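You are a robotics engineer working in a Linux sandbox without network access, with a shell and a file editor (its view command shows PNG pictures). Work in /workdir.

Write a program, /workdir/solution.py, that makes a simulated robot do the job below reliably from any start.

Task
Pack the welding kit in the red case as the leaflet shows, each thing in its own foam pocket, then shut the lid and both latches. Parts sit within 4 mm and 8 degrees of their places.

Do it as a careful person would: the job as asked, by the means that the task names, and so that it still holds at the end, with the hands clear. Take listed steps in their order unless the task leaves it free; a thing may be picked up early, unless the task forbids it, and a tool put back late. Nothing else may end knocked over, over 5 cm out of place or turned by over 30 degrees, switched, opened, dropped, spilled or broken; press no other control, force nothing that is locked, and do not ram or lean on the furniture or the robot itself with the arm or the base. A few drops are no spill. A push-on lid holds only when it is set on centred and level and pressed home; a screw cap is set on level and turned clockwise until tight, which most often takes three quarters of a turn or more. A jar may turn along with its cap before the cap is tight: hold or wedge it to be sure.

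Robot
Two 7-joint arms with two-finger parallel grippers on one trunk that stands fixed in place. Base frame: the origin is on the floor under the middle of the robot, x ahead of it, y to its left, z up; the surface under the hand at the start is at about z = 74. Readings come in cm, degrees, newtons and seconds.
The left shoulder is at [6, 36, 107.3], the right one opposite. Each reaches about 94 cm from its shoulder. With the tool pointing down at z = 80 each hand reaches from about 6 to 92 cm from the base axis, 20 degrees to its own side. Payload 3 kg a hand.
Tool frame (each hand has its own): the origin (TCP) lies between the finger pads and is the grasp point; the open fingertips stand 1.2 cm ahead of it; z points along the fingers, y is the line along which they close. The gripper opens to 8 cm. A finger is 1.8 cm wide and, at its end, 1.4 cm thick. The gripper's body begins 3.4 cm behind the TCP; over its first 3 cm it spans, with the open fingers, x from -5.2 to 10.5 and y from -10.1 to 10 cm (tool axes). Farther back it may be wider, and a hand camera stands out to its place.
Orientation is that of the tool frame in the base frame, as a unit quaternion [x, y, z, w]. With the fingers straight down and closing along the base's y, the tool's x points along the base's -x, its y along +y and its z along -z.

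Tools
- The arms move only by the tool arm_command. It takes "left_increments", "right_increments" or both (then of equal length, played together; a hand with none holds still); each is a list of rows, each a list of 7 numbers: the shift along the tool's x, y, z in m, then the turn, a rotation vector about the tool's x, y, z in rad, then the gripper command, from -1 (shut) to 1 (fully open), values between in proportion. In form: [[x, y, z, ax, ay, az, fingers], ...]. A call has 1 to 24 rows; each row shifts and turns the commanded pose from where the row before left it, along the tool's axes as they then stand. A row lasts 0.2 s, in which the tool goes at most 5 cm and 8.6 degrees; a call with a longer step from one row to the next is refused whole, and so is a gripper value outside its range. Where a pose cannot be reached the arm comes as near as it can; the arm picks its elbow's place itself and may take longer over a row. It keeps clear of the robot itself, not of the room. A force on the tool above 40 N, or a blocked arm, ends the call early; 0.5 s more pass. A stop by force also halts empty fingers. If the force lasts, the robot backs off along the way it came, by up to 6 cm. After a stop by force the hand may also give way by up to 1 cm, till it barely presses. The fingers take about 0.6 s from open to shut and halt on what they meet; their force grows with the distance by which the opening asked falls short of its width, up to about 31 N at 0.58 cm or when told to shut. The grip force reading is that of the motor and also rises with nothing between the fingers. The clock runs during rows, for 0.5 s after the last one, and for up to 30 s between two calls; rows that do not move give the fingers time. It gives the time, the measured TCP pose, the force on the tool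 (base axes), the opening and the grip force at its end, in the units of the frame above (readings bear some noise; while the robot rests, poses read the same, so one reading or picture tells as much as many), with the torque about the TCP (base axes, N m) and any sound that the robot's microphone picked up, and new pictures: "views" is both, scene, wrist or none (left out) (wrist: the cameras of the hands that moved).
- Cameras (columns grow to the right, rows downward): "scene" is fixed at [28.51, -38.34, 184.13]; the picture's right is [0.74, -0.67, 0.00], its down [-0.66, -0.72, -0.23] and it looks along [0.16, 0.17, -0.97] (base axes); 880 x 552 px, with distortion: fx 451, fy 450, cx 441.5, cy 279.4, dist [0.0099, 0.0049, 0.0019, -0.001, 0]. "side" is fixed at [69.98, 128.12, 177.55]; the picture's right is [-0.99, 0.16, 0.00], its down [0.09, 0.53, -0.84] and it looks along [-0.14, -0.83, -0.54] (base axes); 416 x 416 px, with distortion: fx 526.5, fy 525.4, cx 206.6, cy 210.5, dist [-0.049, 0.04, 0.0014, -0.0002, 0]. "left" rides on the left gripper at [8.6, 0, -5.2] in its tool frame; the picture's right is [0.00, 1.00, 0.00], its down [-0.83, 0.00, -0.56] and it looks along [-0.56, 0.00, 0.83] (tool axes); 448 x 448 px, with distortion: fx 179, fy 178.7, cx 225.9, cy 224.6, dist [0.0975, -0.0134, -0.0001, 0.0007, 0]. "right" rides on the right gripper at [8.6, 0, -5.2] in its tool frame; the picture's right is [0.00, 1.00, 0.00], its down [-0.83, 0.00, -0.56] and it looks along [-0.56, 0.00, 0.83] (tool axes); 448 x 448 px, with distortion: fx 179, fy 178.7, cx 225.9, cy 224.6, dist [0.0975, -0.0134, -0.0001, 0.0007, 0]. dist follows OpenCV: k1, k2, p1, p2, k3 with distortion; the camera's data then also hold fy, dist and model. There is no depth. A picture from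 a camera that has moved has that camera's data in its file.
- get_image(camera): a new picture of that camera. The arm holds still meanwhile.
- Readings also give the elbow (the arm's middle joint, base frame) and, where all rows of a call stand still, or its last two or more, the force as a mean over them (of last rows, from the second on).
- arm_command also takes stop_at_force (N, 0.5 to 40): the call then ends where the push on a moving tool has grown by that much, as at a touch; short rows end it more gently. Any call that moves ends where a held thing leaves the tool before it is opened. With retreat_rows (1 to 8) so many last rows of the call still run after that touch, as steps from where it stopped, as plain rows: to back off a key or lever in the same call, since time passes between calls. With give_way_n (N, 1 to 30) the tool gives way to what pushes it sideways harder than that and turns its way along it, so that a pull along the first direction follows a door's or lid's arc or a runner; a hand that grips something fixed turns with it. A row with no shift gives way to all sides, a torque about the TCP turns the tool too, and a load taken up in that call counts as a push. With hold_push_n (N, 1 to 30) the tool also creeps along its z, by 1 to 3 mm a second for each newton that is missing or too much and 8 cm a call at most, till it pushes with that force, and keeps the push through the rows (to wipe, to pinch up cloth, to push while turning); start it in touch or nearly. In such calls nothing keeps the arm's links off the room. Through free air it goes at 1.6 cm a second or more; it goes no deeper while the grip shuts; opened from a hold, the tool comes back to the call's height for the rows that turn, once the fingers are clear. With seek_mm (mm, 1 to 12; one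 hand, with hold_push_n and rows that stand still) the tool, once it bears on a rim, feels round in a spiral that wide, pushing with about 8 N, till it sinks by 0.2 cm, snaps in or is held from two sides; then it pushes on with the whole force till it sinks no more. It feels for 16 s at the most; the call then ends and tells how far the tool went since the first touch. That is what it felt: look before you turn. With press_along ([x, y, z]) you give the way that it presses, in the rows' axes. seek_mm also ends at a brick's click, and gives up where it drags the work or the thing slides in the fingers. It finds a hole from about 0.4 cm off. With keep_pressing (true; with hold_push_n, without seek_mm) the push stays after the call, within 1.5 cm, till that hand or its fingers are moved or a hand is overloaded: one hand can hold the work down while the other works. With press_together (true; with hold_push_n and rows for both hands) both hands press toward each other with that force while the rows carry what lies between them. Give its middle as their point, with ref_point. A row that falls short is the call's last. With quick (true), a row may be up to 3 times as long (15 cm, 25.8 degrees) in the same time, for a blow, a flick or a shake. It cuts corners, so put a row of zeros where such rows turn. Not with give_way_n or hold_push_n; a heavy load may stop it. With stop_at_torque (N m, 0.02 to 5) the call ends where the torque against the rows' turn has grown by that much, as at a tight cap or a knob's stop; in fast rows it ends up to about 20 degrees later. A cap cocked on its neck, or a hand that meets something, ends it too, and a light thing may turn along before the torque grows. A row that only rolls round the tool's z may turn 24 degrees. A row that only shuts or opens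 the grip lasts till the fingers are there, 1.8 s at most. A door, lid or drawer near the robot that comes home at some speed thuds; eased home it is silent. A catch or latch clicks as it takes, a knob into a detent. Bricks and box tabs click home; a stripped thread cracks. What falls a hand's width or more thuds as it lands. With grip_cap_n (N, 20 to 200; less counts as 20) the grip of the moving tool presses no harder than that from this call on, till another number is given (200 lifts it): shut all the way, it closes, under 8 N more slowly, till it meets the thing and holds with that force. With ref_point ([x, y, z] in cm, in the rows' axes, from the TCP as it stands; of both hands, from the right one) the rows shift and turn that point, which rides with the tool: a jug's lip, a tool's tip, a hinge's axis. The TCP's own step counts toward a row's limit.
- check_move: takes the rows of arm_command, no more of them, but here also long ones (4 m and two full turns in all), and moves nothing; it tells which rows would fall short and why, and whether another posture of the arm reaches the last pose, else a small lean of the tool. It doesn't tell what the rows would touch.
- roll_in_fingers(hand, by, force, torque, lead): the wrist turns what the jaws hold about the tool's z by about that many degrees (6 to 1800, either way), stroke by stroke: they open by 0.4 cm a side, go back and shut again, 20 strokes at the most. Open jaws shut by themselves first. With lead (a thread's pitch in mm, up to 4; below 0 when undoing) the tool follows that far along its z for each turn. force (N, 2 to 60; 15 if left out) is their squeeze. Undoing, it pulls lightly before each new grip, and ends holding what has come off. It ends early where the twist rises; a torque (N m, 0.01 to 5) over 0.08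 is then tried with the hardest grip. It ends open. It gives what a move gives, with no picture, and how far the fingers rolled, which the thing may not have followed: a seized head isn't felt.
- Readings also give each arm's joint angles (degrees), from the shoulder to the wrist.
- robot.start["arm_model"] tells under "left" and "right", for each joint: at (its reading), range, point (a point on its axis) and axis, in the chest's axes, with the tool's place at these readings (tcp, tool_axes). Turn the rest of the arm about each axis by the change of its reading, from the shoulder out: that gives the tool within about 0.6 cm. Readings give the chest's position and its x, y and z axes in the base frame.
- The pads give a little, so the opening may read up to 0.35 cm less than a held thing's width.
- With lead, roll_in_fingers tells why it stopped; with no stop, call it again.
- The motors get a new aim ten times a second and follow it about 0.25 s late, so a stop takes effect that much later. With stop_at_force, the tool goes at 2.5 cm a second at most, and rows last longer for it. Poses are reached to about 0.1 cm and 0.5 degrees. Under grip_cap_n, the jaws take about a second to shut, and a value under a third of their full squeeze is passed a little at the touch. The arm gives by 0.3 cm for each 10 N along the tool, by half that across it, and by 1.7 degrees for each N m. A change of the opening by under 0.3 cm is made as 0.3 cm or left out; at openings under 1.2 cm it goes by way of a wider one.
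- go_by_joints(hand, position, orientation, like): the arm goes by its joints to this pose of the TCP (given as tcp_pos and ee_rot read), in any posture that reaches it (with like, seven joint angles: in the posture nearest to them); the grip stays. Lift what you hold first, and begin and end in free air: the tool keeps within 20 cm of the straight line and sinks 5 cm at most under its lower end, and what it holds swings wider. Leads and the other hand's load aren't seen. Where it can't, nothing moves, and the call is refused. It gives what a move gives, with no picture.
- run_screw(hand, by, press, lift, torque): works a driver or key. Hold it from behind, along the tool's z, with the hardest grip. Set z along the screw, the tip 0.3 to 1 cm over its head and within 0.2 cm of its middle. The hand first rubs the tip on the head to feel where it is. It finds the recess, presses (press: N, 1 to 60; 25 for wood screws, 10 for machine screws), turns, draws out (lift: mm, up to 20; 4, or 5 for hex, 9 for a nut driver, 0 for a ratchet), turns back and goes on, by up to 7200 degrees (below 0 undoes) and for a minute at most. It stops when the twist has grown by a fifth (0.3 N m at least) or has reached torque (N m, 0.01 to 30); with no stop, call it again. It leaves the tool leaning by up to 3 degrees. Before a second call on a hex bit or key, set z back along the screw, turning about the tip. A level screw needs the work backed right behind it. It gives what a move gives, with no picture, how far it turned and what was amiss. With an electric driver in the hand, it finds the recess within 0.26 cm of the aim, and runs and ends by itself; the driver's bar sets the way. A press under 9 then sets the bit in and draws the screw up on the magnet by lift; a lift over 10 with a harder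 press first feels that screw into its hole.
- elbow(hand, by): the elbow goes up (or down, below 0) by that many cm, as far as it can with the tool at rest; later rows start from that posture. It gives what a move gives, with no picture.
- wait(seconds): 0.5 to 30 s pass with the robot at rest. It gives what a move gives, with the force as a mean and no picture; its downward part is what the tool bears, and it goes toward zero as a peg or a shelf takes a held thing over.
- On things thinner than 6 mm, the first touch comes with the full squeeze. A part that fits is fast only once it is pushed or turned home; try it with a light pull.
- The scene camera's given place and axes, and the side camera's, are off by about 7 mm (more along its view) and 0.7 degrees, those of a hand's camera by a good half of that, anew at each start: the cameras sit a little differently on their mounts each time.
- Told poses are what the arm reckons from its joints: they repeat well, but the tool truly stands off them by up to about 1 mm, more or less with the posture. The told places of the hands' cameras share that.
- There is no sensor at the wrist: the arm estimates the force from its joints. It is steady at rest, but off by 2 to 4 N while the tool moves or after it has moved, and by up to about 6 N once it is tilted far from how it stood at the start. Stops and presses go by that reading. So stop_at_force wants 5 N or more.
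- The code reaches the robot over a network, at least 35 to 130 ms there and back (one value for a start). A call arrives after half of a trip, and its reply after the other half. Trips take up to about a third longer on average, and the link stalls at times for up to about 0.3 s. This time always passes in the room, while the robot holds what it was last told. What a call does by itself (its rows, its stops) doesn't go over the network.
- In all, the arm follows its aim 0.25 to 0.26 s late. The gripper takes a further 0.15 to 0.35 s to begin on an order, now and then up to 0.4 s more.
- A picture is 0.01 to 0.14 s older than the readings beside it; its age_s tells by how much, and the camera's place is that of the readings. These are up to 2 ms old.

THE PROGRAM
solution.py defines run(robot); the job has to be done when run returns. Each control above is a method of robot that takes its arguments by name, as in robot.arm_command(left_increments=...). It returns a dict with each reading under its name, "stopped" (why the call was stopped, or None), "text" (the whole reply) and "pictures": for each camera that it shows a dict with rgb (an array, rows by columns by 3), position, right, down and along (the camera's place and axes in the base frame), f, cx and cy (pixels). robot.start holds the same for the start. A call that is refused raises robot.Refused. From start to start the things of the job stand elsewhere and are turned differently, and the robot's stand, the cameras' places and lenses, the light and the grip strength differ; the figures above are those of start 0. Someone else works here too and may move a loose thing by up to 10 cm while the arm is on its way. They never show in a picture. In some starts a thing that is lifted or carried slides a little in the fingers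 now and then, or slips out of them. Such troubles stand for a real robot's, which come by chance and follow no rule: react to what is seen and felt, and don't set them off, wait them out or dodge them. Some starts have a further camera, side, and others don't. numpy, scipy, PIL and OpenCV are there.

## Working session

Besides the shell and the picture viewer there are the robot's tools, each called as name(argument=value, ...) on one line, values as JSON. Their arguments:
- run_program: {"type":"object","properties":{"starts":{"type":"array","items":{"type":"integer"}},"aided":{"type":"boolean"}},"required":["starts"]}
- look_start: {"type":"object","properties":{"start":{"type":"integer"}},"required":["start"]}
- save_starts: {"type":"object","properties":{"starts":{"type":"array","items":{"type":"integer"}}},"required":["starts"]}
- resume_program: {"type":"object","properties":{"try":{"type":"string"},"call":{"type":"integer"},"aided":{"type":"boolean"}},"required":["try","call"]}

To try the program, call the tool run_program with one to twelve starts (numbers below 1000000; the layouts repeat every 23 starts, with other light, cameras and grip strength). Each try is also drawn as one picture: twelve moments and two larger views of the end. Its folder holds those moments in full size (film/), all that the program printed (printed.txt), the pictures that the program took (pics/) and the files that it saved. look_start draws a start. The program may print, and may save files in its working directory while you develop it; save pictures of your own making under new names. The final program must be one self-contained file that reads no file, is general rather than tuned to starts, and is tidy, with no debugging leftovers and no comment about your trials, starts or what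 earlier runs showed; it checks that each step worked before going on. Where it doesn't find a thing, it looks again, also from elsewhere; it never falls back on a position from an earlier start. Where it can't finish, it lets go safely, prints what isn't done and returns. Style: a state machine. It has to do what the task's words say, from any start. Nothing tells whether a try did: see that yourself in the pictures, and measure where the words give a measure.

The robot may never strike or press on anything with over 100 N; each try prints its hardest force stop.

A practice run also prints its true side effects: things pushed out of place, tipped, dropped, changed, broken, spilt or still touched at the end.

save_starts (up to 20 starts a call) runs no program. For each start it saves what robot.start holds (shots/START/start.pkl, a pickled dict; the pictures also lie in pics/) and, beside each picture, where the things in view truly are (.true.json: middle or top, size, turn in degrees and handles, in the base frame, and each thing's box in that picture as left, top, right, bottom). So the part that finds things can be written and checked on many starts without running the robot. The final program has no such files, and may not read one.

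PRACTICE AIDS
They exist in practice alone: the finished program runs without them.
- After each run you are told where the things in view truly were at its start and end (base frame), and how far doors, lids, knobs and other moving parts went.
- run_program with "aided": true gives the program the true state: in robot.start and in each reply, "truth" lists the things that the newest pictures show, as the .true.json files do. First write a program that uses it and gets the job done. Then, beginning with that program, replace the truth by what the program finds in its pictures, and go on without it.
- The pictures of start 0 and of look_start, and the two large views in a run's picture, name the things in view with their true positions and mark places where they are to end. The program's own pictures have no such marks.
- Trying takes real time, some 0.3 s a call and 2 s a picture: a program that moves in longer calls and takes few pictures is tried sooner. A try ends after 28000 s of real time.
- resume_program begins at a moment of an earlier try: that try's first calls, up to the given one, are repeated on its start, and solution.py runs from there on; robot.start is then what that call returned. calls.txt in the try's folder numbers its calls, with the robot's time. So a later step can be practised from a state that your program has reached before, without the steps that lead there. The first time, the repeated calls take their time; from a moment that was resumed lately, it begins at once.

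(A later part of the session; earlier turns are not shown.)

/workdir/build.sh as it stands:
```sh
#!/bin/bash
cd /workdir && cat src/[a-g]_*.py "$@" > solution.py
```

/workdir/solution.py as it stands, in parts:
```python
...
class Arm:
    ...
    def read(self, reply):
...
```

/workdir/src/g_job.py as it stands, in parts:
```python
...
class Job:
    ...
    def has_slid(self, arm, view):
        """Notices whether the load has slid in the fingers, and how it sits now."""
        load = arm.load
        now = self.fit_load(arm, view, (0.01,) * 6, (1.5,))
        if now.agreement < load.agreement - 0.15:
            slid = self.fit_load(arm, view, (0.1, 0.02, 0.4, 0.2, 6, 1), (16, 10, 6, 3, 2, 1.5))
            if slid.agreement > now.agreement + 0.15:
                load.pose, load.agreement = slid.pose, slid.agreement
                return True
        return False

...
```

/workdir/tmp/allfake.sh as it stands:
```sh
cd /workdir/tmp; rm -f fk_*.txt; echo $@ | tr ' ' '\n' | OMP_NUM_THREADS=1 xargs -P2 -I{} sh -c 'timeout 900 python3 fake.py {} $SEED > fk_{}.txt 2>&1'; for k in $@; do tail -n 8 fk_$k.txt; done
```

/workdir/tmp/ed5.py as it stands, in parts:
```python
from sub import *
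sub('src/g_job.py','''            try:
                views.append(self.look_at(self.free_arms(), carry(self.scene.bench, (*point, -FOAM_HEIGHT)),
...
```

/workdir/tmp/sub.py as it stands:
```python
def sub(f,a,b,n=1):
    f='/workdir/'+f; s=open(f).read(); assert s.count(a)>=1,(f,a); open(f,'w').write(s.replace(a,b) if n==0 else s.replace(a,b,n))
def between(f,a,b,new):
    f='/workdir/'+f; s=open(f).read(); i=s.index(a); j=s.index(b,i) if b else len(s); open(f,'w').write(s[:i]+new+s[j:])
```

```bash
cd /workdir && grep -n "call.*force\|stopped" runs/034_start133/debug.txt | tail -8; grep -n "hex key\|key" runs/034_start133/debug.txt | tail -8; tail -75 runs/034_start133/debug.txt | cut -c1-190 | head -50
```

```text
194:      call465 arm_command [] stopped in row 14 (left hand): the force on the tool changed by as much as was asked; the commanded pose now lies on the row's line, as far along as the tool got
206:      call512 arm_command [] stopped in row 24 (right hand): the force on the tool changed by as much as was asked; the commanded pose now lies on the row's line, as far along as the tool got
217:      call525 arm_command [] stopped in row 5 (right hand): the held thing left the tool; the commanded pose is now the measured one
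251:      call605 arm_command [] stopped in row 5 (right hand): the force on the tool changed by as much as was asked; the commanded pose now lies on the row's line, as far along as the tool got
266:      call646 arm_command [] stopped in row 5 (right hand): the force on the tool changed by as much as was asked; the commanded pose now lies on the row's line, as far along as the tool got
281:      call684 arm_command [] stopped in row 9 (left hand): the force on the tool changed by as much as was asked; the commanded pose now lies on the row's line, as far along as the tool got
294:      call715 arm_command [] stopped in row 12 (right hand): the force on the tool changed by as much as was asked; the commanded pose now lies on the row's line, as far along as the tool got
307:      call756 arm_command [] stopped in row 10 (right hand): the force on the tool passed its limit at 40 N (the readings are from after the stop); the commanded pose is now the measured one
196:[975s cpu164 call467] CHOOSE woodenblo(-11,38,0) tapemeasu(-4,-26,-118) standfoot(26,35,97) standfoot(-13,44,18) key(22,-22,15) marker(19,-34,74) bolt(10,32)
225:[1170s cpu238 call548] CHOOSE woodenblo(-11,38,0) standfoot(26,35,97) standfoot(-13,44,18) key(22,-22,15) marker(19,-34,74) tapemeasu(-4,-26,-117)
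285:[1473s cpu248 call695] INSPECT key [ 22.3 -21.9] right yaw125 slant46 skew20 open3.6 lid12.0  
287:[1481s cpu248 call699] CHOOSE woodenblo(-11,38,0) key(22,-22,15)
288:[1481s cpu250 call699] PICK key [ 22.2 -21.9] right yaw125 slant46 skew20 open3.6 lid12.0  
296:[1522s cpu251 call717] CHOOSE woodenblo(-11,38,0) key(8,-36,-15)
297:[1551s cpu252 call727] INSPECT key [  8. -36.] right yaw-105 slant0 skew0 open2.8 lid105.0 direct 
299:[1564s cpu252 call735] PICK key [  8.  -35.9] right yaw-105 slant0 skew0 open2.8 lid105.0 direct 
[1358s cpu242 call635] PRESS 
      call646 arm_command [] stopped in row 5 (right hand): the force on the tool changed by as much as was asked; the commanded pose now lies on the row's line, as far along as the tool got
   proud 0.06
[1380s cpu242 call647] CHOOSE 
[1380s cpu243 call647] INSPECT stand foot [-13.4  43.6] left yaw18 slant0 skew0 open3.2 lid105.0 direct 
   #132 inspect 1.00 n45 d[-0.03 -0.02 -0.  ] r[-0.  0.  0.] z73.98 t0
[1391s cpu243 call653] PICK stand foot [-13.4  43.6] left yaw18 slant0 skew0 open3.2 lid105.0 direct 
   #133 hover 0.97 n109 d[0.01 0.01 0.02] r[ 0.   0.  -0.2] z74.00 t0
   #133 last 0.94 n64 d[ 0.04  0.03 -0.  ] r[0. 0. 0.] z74.00 t0
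   #134 load 0.95 n44 d[0.02 0.04 0.03] r[-0.   0.   0.2]
[1402s cpu244 call660] INSERT 
   #135 load 0.83 n44 d[ 0. -0.  0.] r[0. 0. 0.]
   #135 case 0.99 n91 d[-0.02 -0.03  0.  ] r[-0.  -0.  -0.1] z76.23 t0
   down d[ 0.09 -0.05  0.41] r[ 0.1  0.  -0.1] F[-1.2 -1.1  0.4] w1.96 q[ 61.  66.   2.  57.  -2.  58. -28.] (False, 0.4)
[1433s cpu244 call679] CHECK 
[1433s cpu244 call679] PRESS 
      call684 arm_command [] stopped in row 9 (left hand): the force on the tool changed by as much as was asked; the commanded pose now lies on the row's line, as far along as the tool got
   proud 0.02
[1446s cpu244 call685] CHOOSE 
   #136 case 0.99 n126 d[-0.    0.09 -0.07] r[ 0.  -0.   0.1] z76.16 t0
[1473s cpu248 call695] INSPECT key [ 22.3 -21.9] right yaw125 slant46 skew20 open3.6 lid12.0  
   #137 inspect 0.84 n60 d[-0.01  0.    0.  ] r[ 0.  -0.   0.3] z74.01 t0
[1481s cpu248 call699] CHOOSE woodenblo(-11,38,0) key(22,-22,15)
[1481s cpu250 call699] PICK key [ 22.2 -21.9] right yaw125 slant46 skew20 open3.6 lid12.0  
   #138 hover 0.80 n153 d[-0.   -0.    0.02] r[-0.   0.  -0.1] z74.02 t0
   #138 last 0.78 n93 d[-0.01 -0.01  0.  ] r[ 0. -0. -0.] z74.03 t0
   #139 load 0.73 n44 d[-0.37  0.03 -0.02] r[0.1 0.  1.5]
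[1501s cpu250 call707] SET_DOWN 
   #140 load 0.81 n42 d[0. 0. 0.] r[-0.  0.  0.]
      call715 arm_command [] stopped in row 12 (right hand): the force on the tool changed by as much as was asked; the commanded pose now lies on the row's line, as far along as the tool go
   set d[ 0.06  0.08 -0.  ] r[ 0.1 -0.   0.2] F[-1.  -2.4 -1.1] w1.56 q[ -8.  42.  -8. 110. -60.  49. -39.] ()
[1522s cpu251 call717] CHOOSE woodenblo(-11,38,0) key(8,-36,-15)
[1551s cpu252 call727] INSPECT key [  8. -36.] right yaw-105 slant0 skew0 open2.8 lid105.0 direct 
   #141 inspect 0.86 n60 d[0.04 0.13 0.  ] r[-0.  -0.  -0.1] z74.00 t0
[1564s cpu252 call735] PICK key [  8.  -35.9] right yaw-105 slant0 skew0 open2.8 lid105.0 direct 
   #142 hover 0.85 n158 d[-0.   -0.01  0.03] r[ 0.  -0.   0.2] z74.03 t0
   #142 last 0.85 n98 d[ 0. -0.  0.] r[ 0.  -0.   0.1] z74.03 t0
   #143 load 0.77 n51 d[-0.    0.01  0.  ] r[0.1 0.  0.4]
[1583s cpu252 call744] INSERT 
   #144 load 0.36 n51 d[-0.    0.01  0.  ] r[ 0. -0. -0.]
   #144 load 0.51 n50 d[ 0.02 -0.01  0.31] r[ 0.2 -5.2 -1.1]
   #144 case 0.91 n100 d[ 0.07 -0.14  0.05] r[-0.  0. -0.] z76.21 t0
      call756 arm_command [] stopped in row 10 (right hand): the force on the tool passed its limit at 40 N (the readings are from after the stop); the commanded pose is now the measured one
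   down d[ 0.01 -0.01  0.2 ] r[ 0.2 -0.2  0. ] F[-1.4 -1.2  1. ] w1.54 q[ -6.  17.  -0. 156.  -0.   7.  -6.] (True, 0.2)
[1607s cpu252 call758] CHECK 
   #145 check 0.93 n68 d[-0.02 -0.   -0.03] r[ 0.  -0.2  0.1] z75.45 t0
[1608s cpu252 call759] CHOOSE 
[1608s cpu252 call759] REVIEW 
   #148 case 0.51 n1096 d[ 0.01  0.02 -0.03] r[ 0.  -0.   0.1] z76.18 t0
   #148 check 0.78 n320 d[0.11 0.01 0.02] r[ 0.5 -0.4  0.1] z74.60 t1
```

```bash
cd /workdir && cat src/b_models.py | sed -n 15,276p
```

```text
def fingers(opening):
    return moved(shift(y=opening / 2), FINGER) + moved(spin(z=180) @ shift(y=opening / 2), FINGER)


# ---------------------------------------------------------------------------- the case and the bench

BENCH_HEIGHT = 74.0
FOAM_HEIGHT = 2.18
FOAM_TOP = BENCH_HEIGHT + FOAM_HEIGHT
RIM = 1.0
HINGE = (12.0, 0.0, RIM)
LID_OPEN = 105.0
LATCHES = (-11.0, 11.0)


def walls(z0, z1):
    return [box(-11.7, -11.3, -19.2, 19.2, z0, z1), box(11.3, 11.7, -19.2, 19.2, z0, z1),
            box(-11.7, 11.7, -19.2, -18.8, z0, z1), box(-11.7, 11.7, 18.8, 19.2, z0, z1)]


FOAM = box(-11.3, 11.3, -18.8, 18.8, -FOAM_HEIGHT, 0, "foam")
POCKET_FLOOR = box(-11.3, 11.3, -18.8, 18.8, -FOAM_HEIGHT, -1.6)
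SUNK_FOAM = box(-11.3, 11.3, -18.8, 18.8, -FOAM_HEIGHT, -0.15)
TRAY = walls(-FOAM_HEIGHT, RIM) + [box(-13.2, -11.7, -5.2, 5.2, -1.2, 0.2)]
LID = walls(RIM, 4.8) + [box(-11.7, 11.7, -19.2, 19.2, 4.4, 4.8)]
KEEPERS = [box(-12.3, -11.7, latch - 1.4, latch + 1.4, 0.1, 0.8) for latch in LATCHES]
FLAP = box(-4.5, 1.1, -1.5, 1.5, -0.9, 0.3)

BENCH = box(-21.6, 47.6, -45.7, 150, -6, -FOAM_HEIGHT)
STAND = [box(26.35, 47.6, -26, 26, 16.05, 18), box(26.35, 47.6, -26, -24.2, -FOAM_HEIGHT, 18),
         box(26.35, 47.6, 24.2, 26, -FOAM_HEIGHT, 18)]
LEAFLET = [box(0, 3, -22.5, 21, 0, 31).moved(shift(26.4, 0, 18.2) @ spin(y=31)), box(35, 47.6, -22.5, 21, 18, 31)]
FURNITURE = STAND + LEAFLET + [box(-60, 50, -56, -45.7, -20, 100), box(47.6, 58, -50, 150, -20, 100),
                     box(14, 47.6, 49, 66, -FOAM_HEIGHT, 5.5), box(13, 47.6, 64, 110, -FOAM_HEIGHT, 9),
                     box(24, 47.6, 60, 110, 9, 45)]


def lid_frame(angle):
    """How the lid is moved from shut when it stands open by an angle."""
    return frame(HINGE, (0, angle, 0)) @ inverse(frame(HINGE))


def flap_frame(latch, fold):
    """The hinge of a latch's flap on the shut lid, with the flap folded down by an angle."""
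    return frame((-12.8, latch, 3.1), (0, -fold, 0))


def polygon_edges(corners, step=0.3):
    """Points along a clockwise polygon: their places, tangents and outward ways."""
    corners = np.c_[corners, np.zeros(len(corners))]
    points, along = [], []
    for a, b in zip(corners, np.roll(corners, -1, 0)):
        length = np.linalg.norm(b - a)
        if length > 0.8:
            points.append(a + spread(0.15, length - 0.15, step)[:, None] * unit(b - a))
            along.append(points[-1] * 0 + unit(b - a))
    return np.vstack(points), np.vstack(along), np.cross((0, 0, 1), np.vstack(along))


def oblong_edges(x0, x1, y0, y1):
    return polygon_edges([(x1, y1), (x1, y0), (x0, y0), (x0, y1)])


def circle_edges(x, y, radius, z=0.0):
    ring = circle(max(12, int(radius * 20)))
    return ring * radius + (x, y, z), np.cross((0, 0, 1), ring), ring


def carry_edges(pose, edges):
    points, along, out, contrast = edges
    return carry(pose, points), along @ pose[:3, :3].T, out @ pose[:3, :3].T, contrast


def joined(edge_sets):
    return tuple(np.vstack(column) for column in zip(*edge_sets))


def painted(edges, colour):
    """Edges, with the contrast of the colour that lies inside them."""
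    return (*edges, np.tile(CONTRASTS[colour], (len(edges[0]), 1)))


# ---------------------------------------------------------------------------- the kit

# How the colour just outside a thing differs from its own. The fourth figure takes a step of either sign.
CONTRASTS = {"dark": (0.33, 0.33, 0.33, 0), "hole": (0.33, 0.33, 0.33, 0), "white": (-0.33, -0.33, -0.33, 0),
             "pale": (-0.33, -0.33, -0.33, 0), "metal": (0, 0, 0, 1), "blue": (0.6, 0.3, -0.9, 0), "yellow": (-0.3, -0.3, 0.6, 0),
             "orange": (-0.7, 0.25, 0.45, 0), "green": (0.45, -0.9, 0.45, 0), "wood": (-0.7, 0, 0.7, 0)}
HUES = {"blue": (-136, 30), "yellow": (50, 14), "orange": (26, 13), "green": (143, 30), "wood": (36, 14)}


@dataclass
class Grip:
    """Where the fingertips take a part, and how wide it is there. At yaw 0 they close along its y.

    They may also close askew on a bar, which turns it into line, lean sideways on a round one,
    and take a thin one off their middle.
    """
    at: tuple
    width: float
    yaws: tuple = tuple(range(0, 360, 5))
    skews: tuple = ()
    leans: tuple = ()
    offsets: tuple = ()


SKEWS = (-58, -48, -35, -20, 20, 35, 48, 58)
LEANS = (-10, -5, 5, 10)


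@dataclass(eq=False)
class Kind:
    """A sort of part, with its pockets (x, y, yaw). It looks the same after a turn by repeat.

    Pressed on at one of its tops, it can be drawn along the bench toward one of the headings in pulls.
    After a fall it is tilted by at most topple, or else looks just as if it were; on its side, by lying.
    It is then held by one of its cores, and may be let go with a tilt of up to sway.
    """
    name: str
    solids: list
    grips: list
    pockets: list
    depth: float = 1.6
    repeat: float = 0.0
    outlines: list = None
    focus: float = 1.3
    tops: tuple = ()
    pulls: tuple = ()
    topple: float = 180.0
    lying: float = 90.0
    cores: list = None
    sway: float = 20.0
    faint: tuple = ()

    def __post_init__(self):
        self.shell = cloud(self.solids, 0.6)
        self.skin = Skin(self.shell[self.shell[:, 2] > 0.3], 2.0)
        self.height = self.shell[:, 2].max()
        self.middle, self.half = (self.shell.max(0) + self.shell.min(0)) / 2, np.ptp(self.shell, axis=0) / 2
        self.size = np.linalg.norm(self.half)
        self.colours = {solid.colour for solid in self.solids} - {""}
        self.colours -= {"hole", "metal"} if self.colours & {"dark", "green"} else set()
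        self.radius = np.hypot(*self.shell[:, :2].T).max()
        self.outlines = self.outlines or [circle_edges(x, y, self.radius + 0.06) for x, y, _ in self.pockets]
        self.cores = self.cores or self.solids[:1]
        side, top = np.sin(np.radians(self.lying)), np.cos(np.radians(self.lying))
        self.ups = np.array([(0, 0, 1), (side, 0, top), (-side, 0, top), (0, 1, 0), (0, -1, 0), (0, 0, -1)])

    def laid(self, pose, up):
        """The frame turned about the part's middle until its direction up is up, and lowered onto the bench."""
        pose = turned(pose @ shift(*self.middle), turn_between(pose[:3, :3] @ up, (0, 0, 1))) @ shift(*-self.middle)
        return shift(z=BENCH_HEIGHT - carry(pose, self.shell)[:, 2].min()) @ pose

    def settled(self, pose):
        """The nearest frame in which the part rests on the bench."""
        ups = self.ups if self.repeat else carry(spin(z=bearing(pose[2])), self.ups)
        return self.laid(pose, ups[(ups @ pose[2, :3]).argmax()])

    def edges(self, eye, tumbled=False):
        """The edges that show from eye; for a part that has tumbled, the faint ones too."""
        found = []
        for solid in self.solids + list(self.faint) * tumbled:
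            if solid.colour:
                edges = painted(solid.outline(eye, np.clip(self.radius / 8, 0.12, 0.5)), solid.colour)
                alike = [other for other in self.solids if other is not solid and other.colour == solid.colour]
                lost = hidden(alike, eye, edges[0], -0.01, np.inf) | hidden(self.solids, eye, edges[0], -0.03)
                found.append([column[~lost] for column in edges])
        return joined(found)


def mark(radius, z, colour, x=0.0, y=0.0):
    return disc(radius, z, z + 0.01, colour, x, y)


def cup(size, radius, height, bore, y):
    return Kind(f"{size} cup die", [disc(radius, 0, height, "dark"), mark(bore, height, "hole")],
                [Grip((0, 0, 1.9), 2 * radius)], [(-3.23, y, 0)])


def nose(size, radius, shoulder, height, tip, y):
    return Kind(f"{size} nose die",
                [disc(radius, 0, shoulder, "dark"), disc(tip, shoulder, height, "dark"), mark(0.41, height, "hole")],
                [Grip((0, 0, shoulder + 0.3), 2 * tip)], [(-8.63, y, 0)],
                cores=[disc(radius, 0, shoulder), disc(tip, 0, height)],
                faint=(mark(radius - 0.05, shoulder, "metal"), mark(tip - 0.05, height, "metal")))


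WELDER = Kind(
    "welder",
    [box(-5.31, -0.6, -4.73, 5.01, 0.1, 4.15, "green"), rod((-0.6, 2.35, 2.15), (11.1, 2.35, 2.15), 1.69, "green"),
     box(-5.67, -4.5, -5.24, -0.06, 3.9, 4.2, "green"), box(-6.7, -4.5, -5.24, 0, 0, 3.7),
     box(-7.45, -5.31, 0.2, 4.7, 0.4, 3.8), box(-14.55, -7.45, 0.69, 4.19, 1.25, 2.97, "metal"),
     mark(0.36, 2.97, "hole", -12.95, 2.4), mark(0.36, 2.97, "hole", -10.36, 2.4),
     box(0.7, 13.2, -5, -1.6, 0, 2.8), box(11.1, 14.6, -2, 3.2, 1, 2.7), disc(1.35, 4.15, 5.9, "", -2.7, -0.15)],
    [Grip((-3.68, -1.3, 2.85), 6.16, (90, 270))], [(5.6, 3.48, -90)], 1.6, 360,
    [polygon_edges([(9.9, 18.22), (9.9, 11.07), (10.41, 11.07), (10.41, 8.95), (10.81, 8.95), (10.81, 3.9),
                    (9.92, 3.9), (9.92, -7.86), (8.86, -7.86), (8.86, -11.26), (3.51, -11.26), (3.51, -9.76),
                    (0.46, -9.76), (0.46, 2.91), (3.81, 2.91), (3.81, -7.78), (6.05, -7.78), (6.05, 3.9),
                    (0.19, 3.9), (0.19, 10.33), (5.56, 10.33), (5.56, 11.07), (6.07, 11.07), (6.07, 18.22)])], 3.3,
    topple=15, cores=[box(-6.76, -0.6, -2.2, -0.4, 0, 4.15)], sway=0)
CUPS = [cup("small", 1.58, 3.1, 1.1, 15.845), cup("medium", 1.88, 3.2, 1.35, 10.54),
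        cup("large", 2.28, 3.42, 1.69, 4.433)]
NOSES = [nose("small", 1.58, 1.88, 3.48, 0.91, 15.84), nose("medium", 1.88, 2.0, 3.6, 1.18, 10.535),
         nose("large", 2.28, 2.05, 3.78, 1.53, 4.433)]
DIES = CUPS + NOSES
COUPLER = Kind("coupler", [disc(1.44, 0, 3.38), mark(1.44, 3.39, "white"), mark(0.98, 3.4, "hole")],
               [Grip((0, 0, 1.9), 2.88)], [(2.98, 16.055, 0), (2.98, 12.25, 0)], focus=3.3, topple=90,
               faint=(disc(1.44, 0, 3.38, "pale"),))
BOLT = Kind("bolt", [disc(0.33, 0, 2.5, "metal"), disc(0.65, 2.5, 3.3, "metal"), mark(0.33, 3.3, "hole")],
            [Grip((0, 0, 2.3), 1.3, offsets=(-0.6, 0.6))], [(2.185, y, 0) for y in (-12.785, -14.988, -17.19)],
            outlines=[circle_edges(2.185, y, 0.39) for y in (-12.785, -14.988, -17.19)], focus=3.3,
            lying=82, cores=[disc(0.65, 2.5, 3.3), disc(0.33, 0, 3.3), disc(0.33, 0.5, 2)], sway=0,
            faint=(disc(0.33, 0, 2.5, "pale"), disc(0.65, 2.5, 3.3, "pale")))
TAPE = Kind(
    "tape measure",
    [box(-2.45, 2.45, -2.45, 0.25, 0, 2.6, "yellow"), disc(2.2, 0, 2.6, "yellow", 0.25, 0.25),
     disc(1.3, 0, 2.6, "yellow", -1.15, 1.15), box(-2.45, 0.25, 0, 1.15, 0, 2.6, "yellow"),
     box(-1.15, 0.25, 0, 2.45, 0, 2.6, "yellow"), mark(1.46, 2.6, "dark")],
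    [Grip((0, -0.4, 1.7), 4.9, (90, 270), (-15, 15)), Grip((-0.4, 0, 1.7), 4.9, (0, 180), (-15, 15))],
    [(7.595, -14.99, -90)], 1.2, 360,
    [oblong_edges(5.01, 10.18, -17.58, -12.4)], tops=((0, 0, 2.6),), pulls=tuple(range(0, 360, 30)),
    cores=[box(-2.45, 2.45, -2.45, 2.45, 0, 2.6)])
MARKER = Kind(
    "marker", [box(-0.75, 0.75, -5, 1.8, 1.02, 1.06, "white"), box(-0.31, 0.31, -5, 1.8, 1.06, 1.5, "white"),
               box(-0.7, 0.7, -5, 1.8, 0, 1.02), rod((0, 1.8, 0.75), (0, 5, 0.75), 0.77, "dark")],
    [Grip((0, y, 0.45), 1.5, (90, 270), SKEWS, LEANS) for y in (0, -1.5, 1.5, -2.8, 2.8, -4, 4)],
    [(-5.625, -0.965, -90)], 0.7, 360,
    [oblong_edges(-10.71, -0.54, -1.85, -0.08)],
    tops=tuple((0, y, 1.5) for y in (0, -2, 2.5, -4, 4)), pulls=(90, 270, 70, 110, 250, 290), topple=45,
    cores=[box(-0.75, 0.75, y - 1, y + 1, 0.4, 1.1) for y in (0, -2, 2.8, -4, 4)], sway=7)
FOOT = Kind("stand foot", [box(-4, 4, -1, 1, 0, 2.2, "blue"), mark(0.4, 2.2, "white")],
            [Grip((x, 0, z), 2.0, (0, 180), SKEWS) for x in (0, -1.5, 1.5, -2.8, 2.8) for z in (1.15, 1.6)],
            [(-2.02, -8.27, 90), (-8.82, -8.27, 90)], 1.0, 180,
            [oblong_edges(-3.085, -0.96, -12.335, -4.21), oblong_edges(-9.88, -7.755, -12.335, -4.21)],
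            tops=tuple((x, 0, 2.2) for x in (0, -2.5, 2.5)), pulls=(0, 180, -15, 15, 165, 195),
            cores=[box(x - 1, x + 1, -1, 1, 0, 2.2) for x in (0, -1.5, 1.5, -3, 3)], sway=7)
KEY = Kind(
    "key", [box(-0.76, 0.76, -3.35, 3.35, 0.17, 1.41, "orange"), box(-0.61, 0.61, -3.35, 3.35, 0, 1.58, "orange"),
            box(-0.61, 0.61, -3.55, 3.55, 0.17, 1.41, "orange"), rod((0.8, 0, 0.8), (11.1, 0, 0.8), 0.31, "dark")],
    [Grip((0, y, 0.6), 1.6, (90, 270), SKEWS) for y in (-1.7, 1.7, -2.6, 2.6)]
    + [Grip((x, 0, 0.25), 0.6, (0, 180), SKEWS) for x in (2.6, 4.5)], [(-5.425, -16.275, 90)], 0.73, 360,
    [polygon_edges([(-1.74, -15.39), (-1.74, -17.16), (-9.09, -17.16), (-9.09, -15.39), (-5.88, -15.39),
                    (-5.88, -4.87), (-4.99, -4.87), (-4.99, -15.39)])],
    tops=tuple((0, y, 1.6) for y in (0, -2.5, 2.5)), pulls=(0, 45, 90, 270, 315), topple=45,
    cores=[box(-0.78, 0.78, y - 1, y + 1, 0.17, 1.41) for y in (-1.7, 1.7, -2.5, 2.5)]
    + [box(x - 1, x + 1, -0.3, 0.3, 0.7, 0.9) for x in (2.6, 4.5)], sway=7)
KIT = [WELDER, *DIES, COUPLER, BOLT, TAPE, MARKER, FOOT, KEY]  # In the order of the leaflet.
BLOCK = Kind("wooden block", [box(-4.6, 4.6, -1.35, 1.35, 0, 1.8, "wood")], [], [], repeat=180)


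@dataclass(eq=False)
class Pocket:
    """A pocket in the foam: the frame of its part in the case's, and the edges of its mouth."""
    kind: Kind
    pose: np.ndarray
    edges: tuple


POCKETS = [Pocket(kind, frame((x, y, -kind.depth), (0, 0, yaw)), painted(outline, "dark"))
           for kind in KIT for (x, y, yaw), outline in zip(kind.pockets, kind.outlines)]
```

```bash
cd /workdir/tmp && python - <<'EOF'
from sub import *
sub('src/g_job.py','if slid.agreement > now.agreement + 0.15:','if slid.agreement > now.agreement + 0.1:')
EOF
cd .. && ./build.sh dev/debug.py && python -c "import ast;ast.parse(open('solution.py').read())"; cd tmp; timeout 500 bash allfake.sh 20 13 2>&1 | tail -8
```

```text
      !! out of reach right [ -31.    5.    1.  171.   81.   31. -114.]
L13 t1759 cpu105 swings269 lid5 set5 The kit is packed, the lid shut and both latches closed.
      !! out of reach right [ 14.  33.   7. 117.  48.  19. 114.]
      !! out of reach right [ 15.  25.   3. 121.  31.  28. 126.]
      !! out of reach right [  16.   24.    3.  122.   26.   30. -204.]
      !! out of reach right [ -23.   46.   26.  118.  -18.   -7. -201.]
      !! out of reach right [ 37.  -0.  -0. 171.   0.   9.  36.]
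      !! out of reach right [ 37.  -8.  -0. 173.   0.  16.  37.]
```

```bash
cd /workdir/tmp; cat allfake.sh; ls -t *.txt | head -3; timeout 500 bash allfake.sh 20 2>&1 | tail -8
```

```text
cd /workdir/tmp; rm -f fk_*.txt; echo $@ | tr ' ' '\n' | OMP_NUM_THREADS=1 xargs -P2 -I{} sh -c 'timeout 900 python3 fake.py {} $SEED > fk_{}.txt 2>&1'; for k in $@; do tail -n 8 fk_$k.txt; done
fk_13.txt
fk_20.txt
o0.txt
L20 t1395 cpu75 swings201 lid3 set5 The kit is packed, the lid shut and both latches closed.
      !! out of reach right [ -33.    3.    0.  173.   79.   31. -114.]
      !! out of reach right [ -31.    5.    1.  171.   81.   31. -114.]
```

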